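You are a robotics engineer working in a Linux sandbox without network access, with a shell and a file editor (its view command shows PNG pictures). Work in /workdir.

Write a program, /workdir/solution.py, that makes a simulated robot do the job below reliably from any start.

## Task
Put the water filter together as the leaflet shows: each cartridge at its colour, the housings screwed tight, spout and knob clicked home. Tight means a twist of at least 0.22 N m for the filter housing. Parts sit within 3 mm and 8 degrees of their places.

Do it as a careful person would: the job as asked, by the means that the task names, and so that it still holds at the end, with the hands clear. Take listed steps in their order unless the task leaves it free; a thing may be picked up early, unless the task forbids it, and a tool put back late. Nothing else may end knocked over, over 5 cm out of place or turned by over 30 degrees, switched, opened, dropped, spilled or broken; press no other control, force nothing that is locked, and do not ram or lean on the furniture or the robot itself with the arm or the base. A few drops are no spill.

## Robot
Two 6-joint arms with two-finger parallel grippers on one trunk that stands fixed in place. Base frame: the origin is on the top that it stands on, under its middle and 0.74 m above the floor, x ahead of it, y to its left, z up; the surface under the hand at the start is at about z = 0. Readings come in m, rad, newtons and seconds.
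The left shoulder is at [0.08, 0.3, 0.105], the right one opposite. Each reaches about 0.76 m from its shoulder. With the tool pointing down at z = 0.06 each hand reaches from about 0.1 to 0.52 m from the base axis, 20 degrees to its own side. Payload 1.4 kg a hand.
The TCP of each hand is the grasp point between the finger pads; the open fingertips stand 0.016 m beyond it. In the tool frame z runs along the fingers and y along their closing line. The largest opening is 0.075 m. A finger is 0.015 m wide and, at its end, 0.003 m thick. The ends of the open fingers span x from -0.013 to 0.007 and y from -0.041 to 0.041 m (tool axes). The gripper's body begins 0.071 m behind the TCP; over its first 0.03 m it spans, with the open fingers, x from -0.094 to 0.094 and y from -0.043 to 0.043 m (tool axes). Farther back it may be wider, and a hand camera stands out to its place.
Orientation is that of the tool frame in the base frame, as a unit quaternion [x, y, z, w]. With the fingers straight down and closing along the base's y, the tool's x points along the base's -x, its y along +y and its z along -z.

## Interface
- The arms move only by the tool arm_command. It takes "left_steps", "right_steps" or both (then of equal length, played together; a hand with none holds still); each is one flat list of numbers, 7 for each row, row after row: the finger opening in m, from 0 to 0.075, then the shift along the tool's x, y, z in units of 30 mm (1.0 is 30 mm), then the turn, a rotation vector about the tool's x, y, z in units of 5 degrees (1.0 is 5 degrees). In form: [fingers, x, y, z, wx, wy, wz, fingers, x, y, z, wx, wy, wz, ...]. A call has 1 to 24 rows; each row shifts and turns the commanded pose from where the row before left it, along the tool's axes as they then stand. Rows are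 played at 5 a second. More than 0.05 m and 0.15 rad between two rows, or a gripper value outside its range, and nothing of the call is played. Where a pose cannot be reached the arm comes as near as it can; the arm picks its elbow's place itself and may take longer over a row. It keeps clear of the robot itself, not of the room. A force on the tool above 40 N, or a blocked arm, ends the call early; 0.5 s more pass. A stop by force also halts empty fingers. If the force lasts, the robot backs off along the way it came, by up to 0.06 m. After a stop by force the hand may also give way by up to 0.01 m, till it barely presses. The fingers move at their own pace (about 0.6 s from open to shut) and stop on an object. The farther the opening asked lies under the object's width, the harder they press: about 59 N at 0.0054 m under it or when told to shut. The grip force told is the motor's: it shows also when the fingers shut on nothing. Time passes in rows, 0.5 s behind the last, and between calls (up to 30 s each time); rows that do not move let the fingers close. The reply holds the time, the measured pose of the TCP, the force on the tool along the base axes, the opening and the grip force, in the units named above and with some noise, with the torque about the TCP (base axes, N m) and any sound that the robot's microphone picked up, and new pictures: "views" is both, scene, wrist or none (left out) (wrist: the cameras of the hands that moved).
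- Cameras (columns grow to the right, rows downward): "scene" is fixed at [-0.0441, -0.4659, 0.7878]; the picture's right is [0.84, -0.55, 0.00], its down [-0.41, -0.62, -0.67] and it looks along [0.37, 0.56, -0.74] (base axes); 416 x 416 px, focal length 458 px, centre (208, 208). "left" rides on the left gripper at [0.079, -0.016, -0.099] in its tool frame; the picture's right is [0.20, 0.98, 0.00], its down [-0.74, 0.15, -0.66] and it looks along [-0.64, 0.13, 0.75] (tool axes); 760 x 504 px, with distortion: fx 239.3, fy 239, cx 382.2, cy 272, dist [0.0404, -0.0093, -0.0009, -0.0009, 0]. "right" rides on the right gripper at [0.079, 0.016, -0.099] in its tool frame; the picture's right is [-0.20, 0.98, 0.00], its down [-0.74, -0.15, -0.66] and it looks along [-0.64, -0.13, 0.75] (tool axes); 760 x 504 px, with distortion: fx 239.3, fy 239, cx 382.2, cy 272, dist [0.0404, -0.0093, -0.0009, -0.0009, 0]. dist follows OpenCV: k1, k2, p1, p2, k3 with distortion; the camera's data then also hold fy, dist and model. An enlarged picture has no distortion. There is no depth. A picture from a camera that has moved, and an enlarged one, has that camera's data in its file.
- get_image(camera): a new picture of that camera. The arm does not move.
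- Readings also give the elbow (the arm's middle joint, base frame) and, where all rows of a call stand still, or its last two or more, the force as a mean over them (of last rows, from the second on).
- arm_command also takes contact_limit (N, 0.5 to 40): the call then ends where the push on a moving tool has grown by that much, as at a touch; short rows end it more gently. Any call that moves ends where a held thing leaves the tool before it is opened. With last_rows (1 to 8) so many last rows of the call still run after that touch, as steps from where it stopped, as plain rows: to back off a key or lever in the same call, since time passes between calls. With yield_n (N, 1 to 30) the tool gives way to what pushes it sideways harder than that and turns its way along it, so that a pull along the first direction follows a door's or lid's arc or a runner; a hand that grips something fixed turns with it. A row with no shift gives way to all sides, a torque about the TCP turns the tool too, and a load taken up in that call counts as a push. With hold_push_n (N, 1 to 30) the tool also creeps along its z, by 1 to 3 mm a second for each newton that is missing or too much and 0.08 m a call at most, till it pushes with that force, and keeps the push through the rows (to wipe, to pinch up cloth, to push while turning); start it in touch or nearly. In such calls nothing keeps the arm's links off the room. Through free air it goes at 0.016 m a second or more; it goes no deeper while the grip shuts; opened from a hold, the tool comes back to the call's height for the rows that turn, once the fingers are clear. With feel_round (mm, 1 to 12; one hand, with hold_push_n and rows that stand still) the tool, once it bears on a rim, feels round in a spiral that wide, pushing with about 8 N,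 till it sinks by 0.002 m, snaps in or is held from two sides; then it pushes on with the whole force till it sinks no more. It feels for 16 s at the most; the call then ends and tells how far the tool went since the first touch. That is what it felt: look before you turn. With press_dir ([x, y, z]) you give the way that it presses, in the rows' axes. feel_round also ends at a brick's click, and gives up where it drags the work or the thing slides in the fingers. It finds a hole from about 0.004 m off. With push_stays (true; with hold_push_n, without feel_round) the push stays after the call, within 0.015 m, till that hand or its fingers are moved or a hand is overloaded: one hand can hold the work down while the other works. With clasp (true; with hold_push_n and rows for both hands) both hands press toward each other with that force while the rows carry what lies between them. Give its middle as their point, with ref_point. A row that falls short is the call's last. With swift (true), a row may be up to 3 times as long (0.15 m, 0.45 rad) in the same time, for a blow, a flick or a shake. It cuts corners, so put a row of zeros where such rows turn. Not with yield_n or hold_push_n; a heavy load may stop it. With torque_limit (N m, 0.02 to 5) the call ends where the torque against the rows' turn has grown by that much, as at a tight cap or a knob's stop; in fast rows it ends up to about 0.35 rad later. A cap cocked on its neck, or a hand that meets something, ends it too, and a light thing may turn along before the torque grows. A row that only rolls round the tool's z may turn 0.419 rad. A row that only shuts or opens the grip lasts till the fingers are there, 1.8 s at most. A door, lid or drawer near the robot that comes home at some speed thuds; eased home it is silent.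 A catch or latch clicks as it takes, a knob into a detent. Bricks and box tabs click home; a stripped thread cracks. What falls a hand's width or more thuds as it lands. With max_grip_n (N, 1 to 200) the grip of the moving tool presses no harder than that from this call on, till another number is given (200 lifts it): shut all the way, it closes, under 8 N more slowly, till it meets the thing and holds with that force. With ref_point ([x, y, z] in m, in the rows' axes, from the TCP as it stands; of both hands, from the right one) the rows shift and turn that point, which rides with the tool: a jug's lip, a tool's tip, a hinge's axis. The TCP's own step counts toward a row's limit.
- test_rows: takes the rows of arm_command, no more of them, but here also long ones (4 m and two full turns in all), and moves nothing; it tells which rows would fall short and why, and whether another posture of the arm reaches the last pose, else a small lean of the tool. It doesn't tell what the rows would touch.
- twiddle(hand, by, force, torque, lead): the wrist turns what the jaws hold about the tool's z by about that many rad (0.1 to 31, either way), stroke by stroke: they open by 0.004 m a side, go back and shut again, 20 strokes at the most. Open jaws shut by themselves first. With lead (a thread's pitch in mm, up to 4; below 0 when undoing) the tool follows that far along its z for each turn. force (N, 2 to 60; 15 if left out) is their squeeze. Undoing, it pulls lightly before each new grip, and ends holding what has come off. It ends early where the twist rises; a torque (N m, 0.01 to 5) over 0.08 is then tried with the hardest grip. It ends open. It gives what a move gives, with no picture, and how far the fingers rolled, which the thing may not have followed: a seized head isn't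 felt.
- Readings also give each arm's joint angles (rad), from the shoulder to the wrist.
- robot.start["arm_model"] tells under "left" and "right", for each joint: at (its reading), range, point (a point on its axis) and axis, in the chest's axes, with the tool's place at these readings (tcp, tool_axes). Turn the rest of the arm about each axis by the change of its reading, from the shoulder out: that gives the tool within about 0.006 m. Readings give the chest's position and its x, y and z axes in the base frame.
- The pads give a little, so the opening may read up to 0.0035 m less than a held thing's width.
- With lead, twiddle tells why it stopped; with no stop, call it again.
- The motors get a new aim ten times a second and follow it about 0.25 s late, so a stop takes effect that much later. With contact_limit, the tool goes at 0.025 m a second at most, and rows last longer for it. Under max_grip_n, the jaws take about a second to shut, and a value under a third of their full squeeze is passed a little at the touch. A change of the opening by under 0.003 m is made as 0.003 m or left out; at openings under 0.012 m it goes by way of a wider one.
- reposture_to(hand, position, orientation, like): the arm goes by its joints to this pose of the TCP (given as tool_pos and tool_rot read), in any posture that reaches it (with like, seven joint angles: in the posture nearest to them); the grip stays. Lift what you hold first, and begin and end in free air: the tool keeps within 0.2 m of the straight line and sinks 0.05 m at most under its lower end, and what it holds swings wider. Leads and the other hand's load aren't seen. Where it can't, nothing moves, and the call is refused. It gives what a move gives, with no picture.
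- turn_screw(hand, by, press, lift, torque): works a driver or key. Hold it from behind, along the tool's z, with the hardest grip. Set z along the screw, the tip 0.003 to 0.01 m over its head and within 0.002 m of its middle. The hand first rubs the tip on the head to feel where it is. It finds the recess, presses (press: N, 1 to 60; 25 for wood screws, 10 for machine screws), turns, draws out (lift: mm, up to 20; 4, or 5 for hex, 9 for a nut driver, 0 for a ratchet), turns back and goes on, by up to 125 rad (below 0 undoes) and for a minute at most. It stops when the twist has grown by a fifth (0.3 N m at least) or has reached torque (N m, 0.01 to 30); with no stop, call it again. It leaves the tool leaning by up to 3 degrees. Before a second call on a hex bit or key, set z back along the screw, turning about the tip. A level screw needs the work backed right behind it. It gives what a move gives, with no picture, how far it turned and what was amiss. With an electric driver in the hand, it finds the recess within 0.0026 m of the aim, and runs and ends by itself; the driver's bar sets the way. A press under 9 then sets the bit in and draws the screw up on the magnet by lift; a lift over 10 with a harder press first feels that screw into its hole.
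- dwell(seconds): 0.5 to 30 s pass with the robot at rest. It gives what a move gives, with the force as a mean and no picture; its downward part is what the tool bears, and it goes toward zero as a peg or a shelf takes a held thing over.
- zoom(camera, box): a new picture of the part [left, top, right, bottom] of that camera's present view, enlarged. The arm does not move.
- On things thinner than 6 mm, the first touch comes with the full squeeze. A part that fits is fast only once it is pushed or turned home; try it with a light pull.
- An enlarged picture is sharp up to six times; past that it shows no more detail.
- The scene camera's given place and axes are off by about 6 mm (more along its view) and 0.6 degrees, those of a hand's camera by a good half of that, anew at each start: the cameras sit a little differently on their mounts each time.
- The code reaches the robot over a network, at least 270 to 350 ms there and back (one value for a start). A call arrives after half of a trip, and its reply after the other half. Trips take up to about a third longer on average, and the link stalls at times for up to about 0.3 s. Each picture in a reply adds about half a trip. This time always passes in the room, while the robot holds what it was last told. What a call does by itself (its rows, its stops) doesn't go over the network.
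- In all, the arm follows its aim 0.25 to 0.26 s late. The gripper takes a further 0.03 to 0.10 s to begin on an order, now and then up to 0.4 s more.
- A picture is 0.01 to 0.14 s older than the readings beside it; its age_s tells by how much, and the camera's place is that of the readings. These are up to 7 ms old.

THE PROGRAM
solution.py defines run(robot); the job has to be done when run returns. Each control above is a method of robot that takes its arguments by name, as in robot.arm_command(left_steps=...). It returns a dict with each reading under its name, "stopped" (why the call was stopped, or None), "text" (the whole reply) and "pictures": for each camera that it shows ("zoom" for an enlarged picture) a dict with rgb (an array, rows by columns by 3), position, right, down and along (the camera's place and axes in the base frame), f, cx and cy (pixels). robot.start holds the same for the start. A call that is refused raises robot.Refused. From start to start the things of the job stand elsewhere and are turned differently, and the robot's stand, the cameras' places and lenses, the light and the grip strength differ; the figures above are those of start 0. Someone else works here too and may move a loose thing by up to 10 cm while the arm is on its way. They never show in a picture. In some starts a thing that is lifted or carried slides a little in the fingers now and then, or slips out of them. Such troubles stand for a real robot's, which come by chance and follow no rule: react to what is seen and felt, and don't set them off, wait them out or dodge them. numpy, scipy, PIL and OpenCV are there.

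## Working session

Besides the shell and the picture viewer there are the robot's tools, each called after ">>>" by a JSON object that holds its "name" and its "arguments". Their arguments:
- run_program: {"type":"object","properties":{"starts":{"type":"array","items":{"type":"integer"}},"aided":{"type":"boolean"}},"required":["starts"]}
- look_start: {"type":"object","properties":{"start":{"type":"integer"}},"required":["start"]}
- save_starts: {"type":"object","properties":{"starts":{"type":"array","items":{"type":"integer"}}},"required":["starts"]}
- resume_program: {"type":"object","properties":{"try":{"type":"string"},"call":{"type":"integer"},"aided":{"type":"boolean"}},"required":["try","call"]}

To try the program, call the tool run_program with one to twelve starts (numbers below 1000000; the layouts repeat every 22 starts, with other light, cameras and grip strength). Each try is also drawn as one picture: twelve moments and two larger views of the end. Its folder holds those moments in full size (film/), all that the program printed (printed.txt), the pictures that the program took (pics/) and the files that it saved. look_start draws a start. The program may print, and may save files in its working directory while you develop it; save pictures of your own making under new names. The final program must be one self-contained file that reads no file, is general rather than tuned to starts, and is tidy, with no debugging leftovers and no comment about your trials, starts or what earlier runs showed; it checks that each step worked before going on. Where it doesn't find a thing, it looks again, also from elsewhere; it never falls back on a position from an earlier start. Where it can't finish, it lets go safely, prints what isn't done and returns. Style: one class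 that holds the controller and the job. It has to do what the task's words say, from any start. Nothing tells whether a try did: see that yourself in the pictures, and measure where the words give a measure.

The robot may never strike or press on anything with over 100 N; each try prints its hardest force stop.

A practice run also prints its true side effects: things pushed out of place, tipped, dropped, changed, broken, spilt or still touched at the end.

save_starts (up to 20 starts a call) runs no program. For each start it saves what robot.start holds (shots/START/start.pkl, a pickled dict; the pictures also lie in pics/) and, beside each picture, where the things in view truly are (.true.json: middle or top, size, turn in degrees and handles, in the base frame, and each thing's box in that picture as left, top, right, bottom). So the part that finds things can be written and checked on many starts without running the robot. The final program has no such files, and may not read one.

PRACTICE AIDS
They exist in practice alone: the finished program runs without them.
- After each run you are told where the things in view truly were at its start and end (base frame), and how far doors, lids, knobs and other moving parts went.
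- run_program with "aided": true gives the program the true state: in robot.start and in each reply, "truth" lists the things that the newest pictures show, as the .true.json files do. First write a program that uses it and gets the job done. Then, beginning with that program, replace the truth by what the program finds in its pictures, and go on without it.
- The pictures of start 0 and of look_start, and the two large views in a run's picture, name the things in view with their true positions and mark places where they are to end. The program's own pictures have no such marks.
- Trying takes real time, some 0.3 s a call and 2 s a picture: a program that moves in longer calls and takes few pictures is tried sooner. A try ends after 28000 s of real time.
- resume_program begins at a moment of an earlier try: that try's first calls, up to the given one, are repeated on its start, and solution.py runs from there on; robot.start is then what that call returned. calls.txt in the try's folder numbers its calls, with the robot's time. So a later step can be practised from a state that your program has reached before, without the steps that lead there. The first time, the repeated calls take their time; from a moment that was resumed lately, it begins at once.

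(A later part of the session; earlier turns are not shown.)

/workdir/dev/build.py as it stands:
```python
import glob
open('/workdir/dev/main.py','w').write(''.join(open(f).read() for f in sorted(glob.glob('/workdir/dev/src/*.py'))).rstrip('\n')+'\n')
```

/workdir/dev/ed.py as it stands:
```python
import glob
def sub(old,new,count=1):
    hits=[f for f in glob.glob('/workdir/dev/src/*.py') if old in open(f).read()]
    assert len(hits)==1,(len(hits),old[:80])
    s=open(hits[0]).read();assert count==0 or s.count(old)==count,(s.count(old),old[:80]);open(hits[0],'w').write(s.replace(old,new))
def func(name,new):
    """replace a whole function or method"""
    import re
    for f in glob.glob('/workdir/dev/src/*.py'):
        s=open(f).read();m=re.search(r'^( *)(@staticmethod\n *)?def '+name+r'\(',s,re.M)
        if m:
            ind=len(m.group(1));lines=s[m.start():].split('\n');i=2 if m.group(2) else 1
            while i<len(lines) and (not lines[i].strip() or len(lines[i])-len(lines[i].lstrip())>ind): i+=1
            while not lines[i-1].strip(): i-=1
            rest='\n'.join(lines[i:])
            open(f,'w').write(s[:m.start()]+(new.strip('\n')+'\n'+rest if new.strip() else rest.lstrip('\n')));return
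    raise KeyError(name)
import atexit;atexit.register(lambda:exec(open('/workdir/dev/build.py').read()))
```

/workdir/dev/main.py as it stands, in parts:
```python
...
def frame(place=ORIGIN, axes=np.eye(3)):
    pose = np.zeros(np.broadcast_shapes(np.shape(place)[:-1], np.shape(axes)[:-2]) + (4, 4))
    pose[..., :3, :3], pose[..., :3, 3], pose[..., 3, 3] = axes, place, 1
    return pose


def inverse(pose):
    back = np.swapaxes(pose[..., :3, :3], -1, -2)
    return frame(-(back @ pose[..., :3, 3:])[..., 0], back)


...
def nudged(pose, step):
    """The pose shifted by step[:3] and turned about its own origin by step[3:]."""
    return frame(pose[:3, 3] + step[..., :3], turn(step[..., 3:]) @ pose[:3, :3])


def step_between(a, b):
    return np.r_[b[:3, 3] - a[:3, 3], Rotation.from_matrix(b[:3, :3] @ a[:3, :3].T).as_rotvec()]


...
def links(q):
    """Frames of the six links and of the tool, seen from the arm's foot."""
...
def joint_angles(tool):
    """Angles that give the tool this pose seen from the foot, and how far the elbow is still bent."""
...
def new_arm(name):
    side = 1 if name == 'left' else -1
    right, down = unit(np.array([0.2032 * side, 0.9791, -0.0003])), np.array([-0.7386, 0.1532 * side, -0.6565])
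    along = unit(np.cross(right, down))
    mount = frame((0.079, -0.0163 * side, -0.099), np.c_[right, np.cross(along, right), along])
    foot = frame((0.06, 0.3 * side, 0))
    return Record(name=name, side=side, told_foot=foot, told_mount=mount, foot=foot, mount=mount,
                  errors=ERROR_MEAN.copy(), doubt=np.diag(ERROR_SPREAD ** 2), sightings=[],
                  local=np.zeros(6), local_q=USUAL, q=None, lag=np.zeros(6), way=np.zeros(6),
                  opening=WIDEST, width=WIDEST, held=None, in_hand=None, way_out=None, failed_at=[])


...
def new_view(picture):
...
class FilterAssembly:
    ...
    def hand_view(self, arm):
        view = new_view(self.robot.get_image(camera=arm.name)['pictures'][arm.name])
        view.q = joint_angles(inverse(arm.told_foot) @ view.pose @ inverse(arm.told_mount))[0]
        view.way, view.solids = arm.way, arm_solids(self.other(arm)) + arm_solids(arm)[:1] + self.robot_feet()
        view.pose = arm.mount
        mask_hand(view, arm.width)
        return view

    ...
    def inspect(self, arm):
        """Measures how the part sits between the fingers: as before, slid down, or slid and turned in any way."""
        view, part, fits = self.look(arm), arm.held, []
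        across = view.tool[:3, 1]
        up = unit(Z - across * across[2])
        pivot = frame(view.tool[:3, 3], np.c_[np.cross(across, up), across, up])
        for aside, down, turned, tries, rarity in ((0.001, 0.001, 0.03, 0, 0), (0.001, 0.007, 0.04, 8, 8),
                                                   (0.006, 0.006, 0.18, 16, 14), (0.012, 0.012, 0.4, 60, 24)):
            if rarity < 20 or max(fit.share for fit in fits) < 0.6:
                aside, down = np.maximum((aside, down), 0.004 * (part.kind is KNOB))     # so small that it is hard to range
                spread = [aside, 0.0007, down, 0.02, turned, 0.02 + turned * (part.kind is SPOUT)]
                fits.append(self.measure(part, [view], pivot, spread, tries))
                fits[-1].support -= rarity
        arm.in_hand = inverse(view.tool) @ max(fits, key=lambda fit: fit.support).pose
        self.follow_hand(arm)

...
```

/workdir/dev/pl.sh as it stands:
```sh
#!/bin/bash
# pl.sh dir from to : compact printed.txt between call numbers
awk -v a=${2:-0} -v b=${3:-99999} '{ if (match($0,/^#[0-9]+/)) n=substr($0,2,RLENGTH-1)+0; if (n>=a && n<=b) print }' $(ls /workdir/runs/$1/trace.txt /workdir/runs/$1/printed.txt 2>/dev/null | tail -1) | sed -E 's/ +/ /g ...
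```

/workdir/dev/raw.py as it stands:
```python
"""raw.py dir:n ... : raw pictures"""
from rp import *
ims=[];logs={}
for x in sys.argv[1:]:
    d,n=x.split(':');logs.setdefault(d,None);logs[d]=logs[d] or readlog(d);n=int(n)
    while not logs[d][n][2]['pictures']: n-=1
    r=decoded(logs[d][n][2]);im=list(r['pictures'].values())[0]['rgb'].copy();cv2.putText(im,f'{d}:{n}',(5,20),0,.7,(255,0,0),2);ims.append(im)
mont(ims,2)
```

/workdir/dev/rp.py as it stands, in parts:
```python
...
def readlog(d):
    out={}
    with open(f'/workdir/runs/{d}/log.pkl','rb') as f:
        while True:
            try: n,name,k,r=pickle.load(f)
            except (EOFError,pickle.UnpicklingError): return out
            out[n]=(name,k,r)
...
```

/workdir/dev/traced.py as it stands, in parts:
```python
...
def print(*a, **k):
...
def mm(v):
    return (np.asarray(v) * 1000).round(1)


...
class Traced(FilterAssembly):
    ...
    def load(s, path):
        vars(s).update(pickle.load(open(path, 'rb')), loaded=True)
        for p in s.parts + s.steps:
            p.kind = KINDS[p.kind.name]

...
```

```bash
cd /workdir/dev; cat > w5.py <<'E'
from rp import *
d='044_start39'
log=readlog(d);last=None
for n in sorted(log):
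    name,k,r=log[n]
    if 'time' in r and 'left_tool_pos' in r: last=r;ln=n
    for hn,p in r.get('pictures',{}).items():
        if hn!='left': continue
        a=new_arm(hn);v=new_view({**p,'rgb':np.zeros((8,8,3))})
        told=frame(last[hn+'_tool_pos'],Rotation.from_quat(last[hn+'_tool_rot']).as_matrix())
        print(n,ln,mm(step_between(a.told_mount,inverse(told)@v.pose)),p['f'],p['cx'],p['cy'])
for s in range(20):
    r=pickle.load(open(f'/workdir/shots/{s}/start.pkl','rb'))
    o=[]
    for hn in('left','right'):
        p=r['pictures'][hn];a=new_arm(hn);v=new_view(p)
        told=frame(r[hn+'_tool_pos'],Rotation.from_quat(r[hn+'_tool_rot']).as_matrix())
        o+=[mm(step_between(a.told_mount,inverse(told)@v.pose)),p['f']]
    print(s,*o)
E
python w5.py
```

```text
0 0 [-3.3  1.   3.9  0.2 -1.8 -1.1] 239.3 382.2 272.0
7 6 [-3.   1.1  3.8 -0.8 -0.3 -0.4] 239.3 382.2 272.0
9 8 [-2.9  1.3  3.7  0.8  0.6 -0.8] 239.3 382.2 272.0
12 11 [-2.7 -0.2  3.8  2.3  0.9 -0.9] 239.3 382.2 272.0
15 14 [-2.7  1.3  3.3  0.4  1.8  0.1] 239.3 382.2 272.0
17 16 [-2.7  0.8  3.7 -3.  -0.4 -1.7] 239.3 382.2 272.0
19 18 [-2.1  1.3  3.  -0.5 -0.5 -0.6] 239.3 382.2 272.0
21 20 [-3.1  1.2  3.7 -2.   0.3 -2.4] 239.3 382.2 272.0
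47 46 [-2.2  1.2  3.7  0.4 -0.2 -1.9] 239.3 382.2 272.0
54 53 [-2.9  1.2  3.7  0.1  1.   0. ] 239.3 382.2 272.0
56 55 [-3.5  1.2  3.4  1.   0.6 -1.6] 239.3 382.2 272.0
58 57 [-3.1  1.   3.8 -0.2  0.6 -1.5] 239.3 382.2 272.0
61 60 [-3.1  0.9  3.6 -0.2 -1.1 -0.9] 239.3 382.2 272.0
62 60 [-3.2  0.9  3.4 -0.1 -2.  -1. ] 239.3 382.2 272.0
63 60 [-3.3  1.   3.3 -0.1 -2.7 -1. ] 239.3 382.2 272.0
64 60 [-3.4  1.2  3.1  0.  -3.6 -1.4] 239.3 382.2 272.0
65 60 [-3.5  1.2  3.   0.1 -4.4 -1.4] 239.3 382.2 272.0
66 60 [-3.6  1.3  2.8  0.2 -5.4 -1.5] 239.3 382.2 272.0
67 60 [-3.9  1.2  2.9  0.3 -6.5 -1.3] 239.3 382.2 272.0
68 60 [-4.   1.3  2.8  0.4 -7.  -1.3] 239.3 382.2 272.0
69 60 [-4.   1.3  2.7  0.4 -7.7 -1.4] 239.3 382.2 272.0
70 60 [-4.1  1.3  2.6  0.5 -8.2 -1.4] 239.3 382.2 272.0
71 60 [-4.   1.2  2.4  0.5 -8.7 -1.2] 239.3 382.2 272.0
72 60 [-4.   1.2  2.2  0.6 -9.5 -1.2] 239.3 382.2 272.0
73 60 [-4.1  1.2  2.2  0.6 -9.8 -1.3] 239.3 382.2 272.0
74 60 [ -4.1   1.2   2.1   0.7 -10.4  -1.3] 239.3 382.2 272.0
75 60 [ -4.1   1.2   1.9   0.9 -11.2  -1.3] 239.3 382.2 272.0
76 60 [ -4.2   1.2   1.8   0.6 -11.8  -1.5] 239.3 382.2 272.0
77 60 [ -4.2   1.2   1.7   0.7 -12.   -1.6] 239.3 382.2 272.0
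78 60 [ -4.2   1.2   1.6   0.8 -12.6  -1.6] 239.3 382.2 272.0
79 60 [ -4.2   1.2   1.5   1.  -13.   -1.6] 239.3 382.2 272.0
80 60 [ -4.2   1.2   1.4   1.  -13.2  -1.6] 239.3 382.2 272.0
81 60 [ -4.2   1.2   1.4   1.1 -13.5  -1.6] 239.3 382.2 272.0
82 60 [ -4.2   1.2   1.3   1.1 -13.7  -1.6] 239.3 382.2 272.0
83 60 [ -4.2   1.2   1.3   1.2 -13.9  -1.6] 239.3 382.2 272.0
84 60 [ -4.2   1.3   1.4   1.4 -14.1  -1.3] 239.3 382.2 272.0
0 [ 0.8  0.1 -0.   2.  -0.2 -0.2] 239.3 [-0.5  0.9  0.4 -0.2 -0.6 -1. ] 239.3
1 [ 0.1  0.3  0.2 -0.6  2.4  2.2] 239.3 [-0.9  0.1  0.3 -1.6 -0.6  0.1] 239.3
2 [ 0.5  0.2  0.2 -2.2 -0.1  1.6] 239.3 [-0.6  0.9  0.2  1.  -0.3  0.4] 239.3
3 [-0.  -0.5  0.4 -0.5  0.6  0.2] 239.3 [ 0.6  0.1 -0.2 -0.  -1.6 -0.2] 239.3
4 [ 0.5  0.5 -0.   0.1 -0.2  1.6] 239.3 [-0.1  0.5 -0.4 -0.6  0.  -0.1] 239.3
5 [-0.2 -0.5  0.2 -0.4  0.7 -0.3] 239.3 [ 0.6 -0.4 -0.2 -1.1 -0.5 -0.7] 239.3
6 [-0.2 -0.2  0.1 -0.8  0.5 -2. ] 239.3 [-0.  -0.8  0.2 -0.7  1.  -2. ] 239.3
7 [-0.2 -0.6 -0.  -0.7 -0.8  1.5] 239.3 [ 0.6 -0.3  0.2 -1.8 -0.3  1.3] 239.3
8 [ 0.1  0.1  0.1 -1.6 -1.3 -0. ] 239.3 [-0.5 -0.  -0.2 -0.6 -1.5 -0. ] 239.3
9 [ 0.4 -0.4  0.3 -0.7  0.4  2.1] 239.3 [ 0.5  1.   0.1  1.2 -0.7  1.3] 239.3
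10 [ 0.1 -0.4 -0.2  0.9 -0.6 -0.2] 239.3 [ 0.6 -0.2 -0.2 -1.  -0.3 -2.8] 239.3
11 [-0.2  0.6  0.3 -0.4 -0.9 -1.7] 239.3 [-0.6 -0.4 -0.2  0.2 -0.1 -2.6] 239.3
12 [ 0.1  0.6  0.   3.6 -0.3 -0.4] 239.3 [-0.8  0.8 -0.   1.8  0.6 -1.4] 239.3
13 [-0.4 -0.1  0.  -1.  -0.4  2.7] 239.3 [ 0.1 -0.8 -0.3 -1.  -1.2  1.7] 239.3
14 [ 0.   0.2 -0.1  0.2  2.1 -0.1] 239.3 [-0.1  0.6 -0.2 -0.1 -0.3 -2. ] 239.3
15 [ 0.1  0.3  0.1 -1.3 -0.7  0.5] 239.3 [-0.8  0.1 -0.1 -0.2 -0.9 -0.5] 239.3
16 [-0.4  0.1  0.3  0.7 -1.2 -0.7] 239.3 [-0.  -1.  -0.   0.1 -1.3 -0.4] 239.3
17 [-0.3  0.2  0.4  1.2  0.3 -0.7] 239.3 [-0.5 -0.6 -0.   2.9  2.1 -0.9] 239.3
18 [ 0.5 -0.5  0.3 -0.7 -0.7  0.3] 239.3 [ 0.7  0.9 -0.1 -0.2  0.8 -0.7] 239.3
19 [-0.2 -0.6  0.1  0.8 -2.8  1.6] 239.3 [ 1.1 -0.3 -0.   0.2 -0.7 -0.1] 239.3
```

```bash
cd /workdir/dev; cat > e.py <<'E'
from ed import *
sub("""        view.q = joint_angles(inverse(arm.told_foot) @ view.pose @ inverse(arm.told_mount))[0]
""","""        told = inverse(arm.told_foot) @ view.pose
        if len(arm.told_mounts) < 20:
            arm.told_mounts.append(step_between(arm.told_mount, inverse(links(arm.q)[6]) @ told))
        view.q = joint_angles(told @ inverse(nudged(arm.told_mount, np.median(arm.told_mounts, 0))))[0]
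""")
sub("told_foot=foot, told_mount=mount, foot=foot, mount=mount,","told_foot=foot, told_mount=mount, told_mounts=[], foot=foot, mount=mount,")
sub("""        across = view.tool[:3, 1]
""","""        part.pose, across = view.tool @ arm.in_hand, view.tool[:3, 1]
""")
E
python e.py; grep -n "told_mount" main.py; N=400 ./pl.sh 043_start10 640 700 | cut -c1-220
```

```text
207:    return Record(name=name, side=side, told_foot=foot, told_mount=mount, told_mounts=[], foot=foot, mount=mount,
500:    view = Record(**{**vars(views[0]), 'image': np.mean([v.image for v in views], 0), 'pose': arm.told_mount,
508:    edges, axes = np.vstack(rows), arm.told_mount[:3, :3]
517:    return fit_pose(inverse(move) @ arm.told_mount, arm.told_mount, spread @ spread.T, evidence,
1169:        if len(arm.told_mounts) < 20:
1170:            arm.told_mounts.append(step_between(arm.told_mount, inverse(links(arm.q)[6]) @ told))
1171:        view.q = joint_angles(told @ inverse(nudged(arm.told_mount, np.median(arm.told_mounts, 0))))[0]
#641 1397s look l 147 0.86 
 blue housing n1 73 0.88 0.60/1.00 [0.5 -43.5 47.9] ax [3. 1. 1000.] moved [0.6 0.6 -1.6] ERR [0.6 0.6 -2.1] tilt 0.2/0
#641 1397s === step 8 blue housing try 4
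#642 1397s === step 9 teal knob try 1
#643 1397s take teal knob [202.9 -115.2 10. ] ax [0. -0. 1000.] right tilt 30 at [-3. 0.8 20.4]
#647 1415s look r 21 0.78 
 teal knob n1 42 1.00 1.00/1.00 [203.6 -115.8 9.6] ax [1. 2. 1000.] moved [0.7 -0.6 -0.4] ERR [-2.4 1.2 -0.4] tilt 0.1/0
#655 1428s shut 25.0 42.5
#657 1430s look r 20 0.8 
 inspect H0 [28, 20, 14] 1.00 of 21 [203.7 -117.7 40.2] ax [3. -4. 1000.] moved [0.7 -0.4 0.7] ERR [-1.2 1.3 -0.8] tilt 0.3/0
#660 1442s look r 138 0.75 
 inspect H0 [21, 11, 9] 0.86 of 21 [-21.8 -111.2 70.1] ax [15. 11. 1000.] moved [1.3 1.9 -1.5] ERR [2.4 3.9 -2.9] tilt 1.0/0
#666 1451s lower 15.0 [-25.4 -113.8 65.9] ax [-1. 2. 1000.]
#667 1451s look r 119 0.77 
 inspect H0 [20, 12, 7] 0.82 of 22 [-24.6 -112.5 65. ] ax [9. 4. 1000.] moved [0.9 1.6 -0.8] ERR [3.5 4.6 -3. ] tilt 0.6/1
#670 1457s lower 13.0 [-25.7 -114.4 62.1] ax [-4. 2. 1000.]
#672 1460s press 2.5 [-24.7 -110.9 56.5] ax [-7. -14. 1000.] [-0.2, 0.9, 3.8] 
#673 1461s press 7 [-25.2 -111.5 55.8] ax [-7. -11. 1000.] [0.6, 0.2, 9.4] 
#674 1463s press 12 [-26.1 -113.1 54.6] ax [-3. -3. 1000.] [-2.2, -2.2, 13.6] 
#675 1464s press 16 [-26.7 -113.6 53.7] ax [-4. -1. 1000.] [0.2, -0.2, 18.8] 
#676 1465s press 19 [-27.8 -115.6 50.3] ax [2. 8. 1000.] [-0.5, 0.4, 21.1] 
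#677 1467s press 22 [-28.6 -116.1 46.9] ax [6. 17. 1000.] [0.4, -0.4, 23.7] 
#678 1468s press 25 [-29.3 -116.2 46.1] ax [2. 12. 1000.] [-2.0, -4.1, 26.7] 
#679 1470s press 28 [-29.6 -116.3 45.7] ax [3. 13. 1000.] [-0.5, -0.4, 31.8] 
#680 1471s press 31 [-28.7 -117.1 45.1] ax [4. 13. 1000.] [-1.2, -1.5, 33.2] 
#681 1472s press 34 [-29.2 -117.4 44.6] ax [5. 14. 1000.] [-1.6, 0.6, 35.9] 
#685 1480s look r 110 0.74 
 teal knob n1 4 0.10 -0.32/0.56 UNSOUND [-26. -113.8 61. ] ax [-0. 0. 1000.] moved [0. 0.2 12. ] ERR [17. 13.2 13. ] tilt 0.0/90
#687 1487s look r 188 0.9 
 teal knob n1 0 0.00 -0.96/0.95 UNSOUND [-26. -114. 49.] ax [-0. 0. 1000.] moved [0. 0. 0.] ERR [17. 13. 1.] tilt 0.0/90
#690 1497s look r 106 0.86 
 teal knob n1 2 0.05 -0.89/1.00 UNSOUND [-25.9 -114.1 50.7] ax [0. -0. 1000.] moved [0.1 -0.1 1.7] ERR [17.1 12.9 2.7] tilt 0.0/90
#690 1497s LOST teal knob [-26. -114. 49.] ax [0. 0. 1000.]
#690 1497s === step 9 teal knob try 2
#694 1508s look r 141 0.93 
 teal knob n2 28 0.67 1.10/1.29 [-43.1 -123.6 44.3] ax [-98. -25. 995.] moved [-0.6 -1.4 -1.3] ERR [-1.2 3.1 -3.8] tilt 5.8/90
 teal knob n2 42 1.00 1.32/1.32 [-52.5 -130.5 56. ] ax [855. 477. 203.] moved [0.5 0.4 0. ] ERR [-0.1 1.7 -0.8] tilt 78.3/90
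 teal knob n2 0 0.00 -1.11/0.99 UNSOUND [-26. -114. 49.] ax [0. 0. 1000.] moved [0. 0. 0.] ERR [17. 13. 1.] tilt 0.0/90
#696 1515s look r 194 0.84 
 teal knob n1 41 1.00 0.99/0.99 [-52. -130. 55.6] ax [738. 643. 202.] moved [-0.8 2.4 -0.4] ERR [-0.9 4.1 -1.2] tilt 78.3/90
#698 1519s look r 191 0.92 
 teal knob n1 38 1.00 1.00/1.00 [-50.2 -130.7 54.7] ax [766. 610. 200.] moved [2.2 -1.1 -0.9] ERR [1.3 3. -2.1] tilt 78.4/90
#700 1523s look r 220 0.95 
 teal knob n1 39 1.00 1.00/1.00 [-47.7 -131.1 54.2] ax [674. 712. 197.] moved [1.4 0.8 -0.5] ERR [2.7 3.8 -2.6] tilt 78.6/90
#700 1523s take teal knob [-32.9 -115.4 58.5] ax [-674. -712. -197.] left tilt 90 at [-8. 0. 14.]
```

```bash
cd /workdir/dev; cat > w6.py <<'E'
from rp import *
import sys
for d in sys.argv[1:]:
    log=readlog(d);prev=None
    for n in sorted(log):
        name,k,r=log[n]
        for t in r.get('truth',[]) if r.get('pictures') else []:
            if t['name']=='water filter base':
                c=(t['centre'],t['yaw'],t.get('tilt'))
                if c!=prev: print(d,n,c);prev=c
E
python w6.py 043_start10 043_start15 043_start16 044_start28 044_start24 044_start33; python raw.py 043_start10:667 043_start10:685
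```

```text
043_start10 0 ([0.28, 0.145, 0.046], -90.0, 0)
043_start10 302 ([0.279, 0.145, 0.046], -90.0, 0)
043_start10 568 ([0.278, 0.146, 0.046], -90.0, 0)
043_start15 0 ([0.23, 0.045, 0.046], -90.0, 0)
043_start15 302 ([0.229, 0.046, 0.046], -90.0, 0)
043_start16 0 ([0.23, 0.195, 0.046], -90.0, 0)
043_start16 276 ([0.229, 0.195, 0.046], -90.0, 0)
043_start16 642 ([0.228, 0.195, 0.046], -90.0, 0)
044_start28 0 ([0.28, 0.045, 0.046], -90.0, 0)
044_start28 840 ([0.28, 0.046, 0.046], -90.0, 0)
044_start24 0 ([0.23, 0.095, 0.046], -90.0, 0)
044_start24 575 ([0.23, 0.096, 0.046], -90.0, 0)
044_start24 771 ([0.229, 0.096, 0.046], -90.0, 0)
044_start24 807 ([0.23, 0.096, 0.046], -90.0, 0)
044_start33 0 ([0.28, 0.145, 0.046], -90.0, 0)
044_start33 669 ([0.279, 0.145, 0.046], -90.0, 0)
044_start33 740 ([0.279, 0.146, 0.046], -90.0, 0)
```

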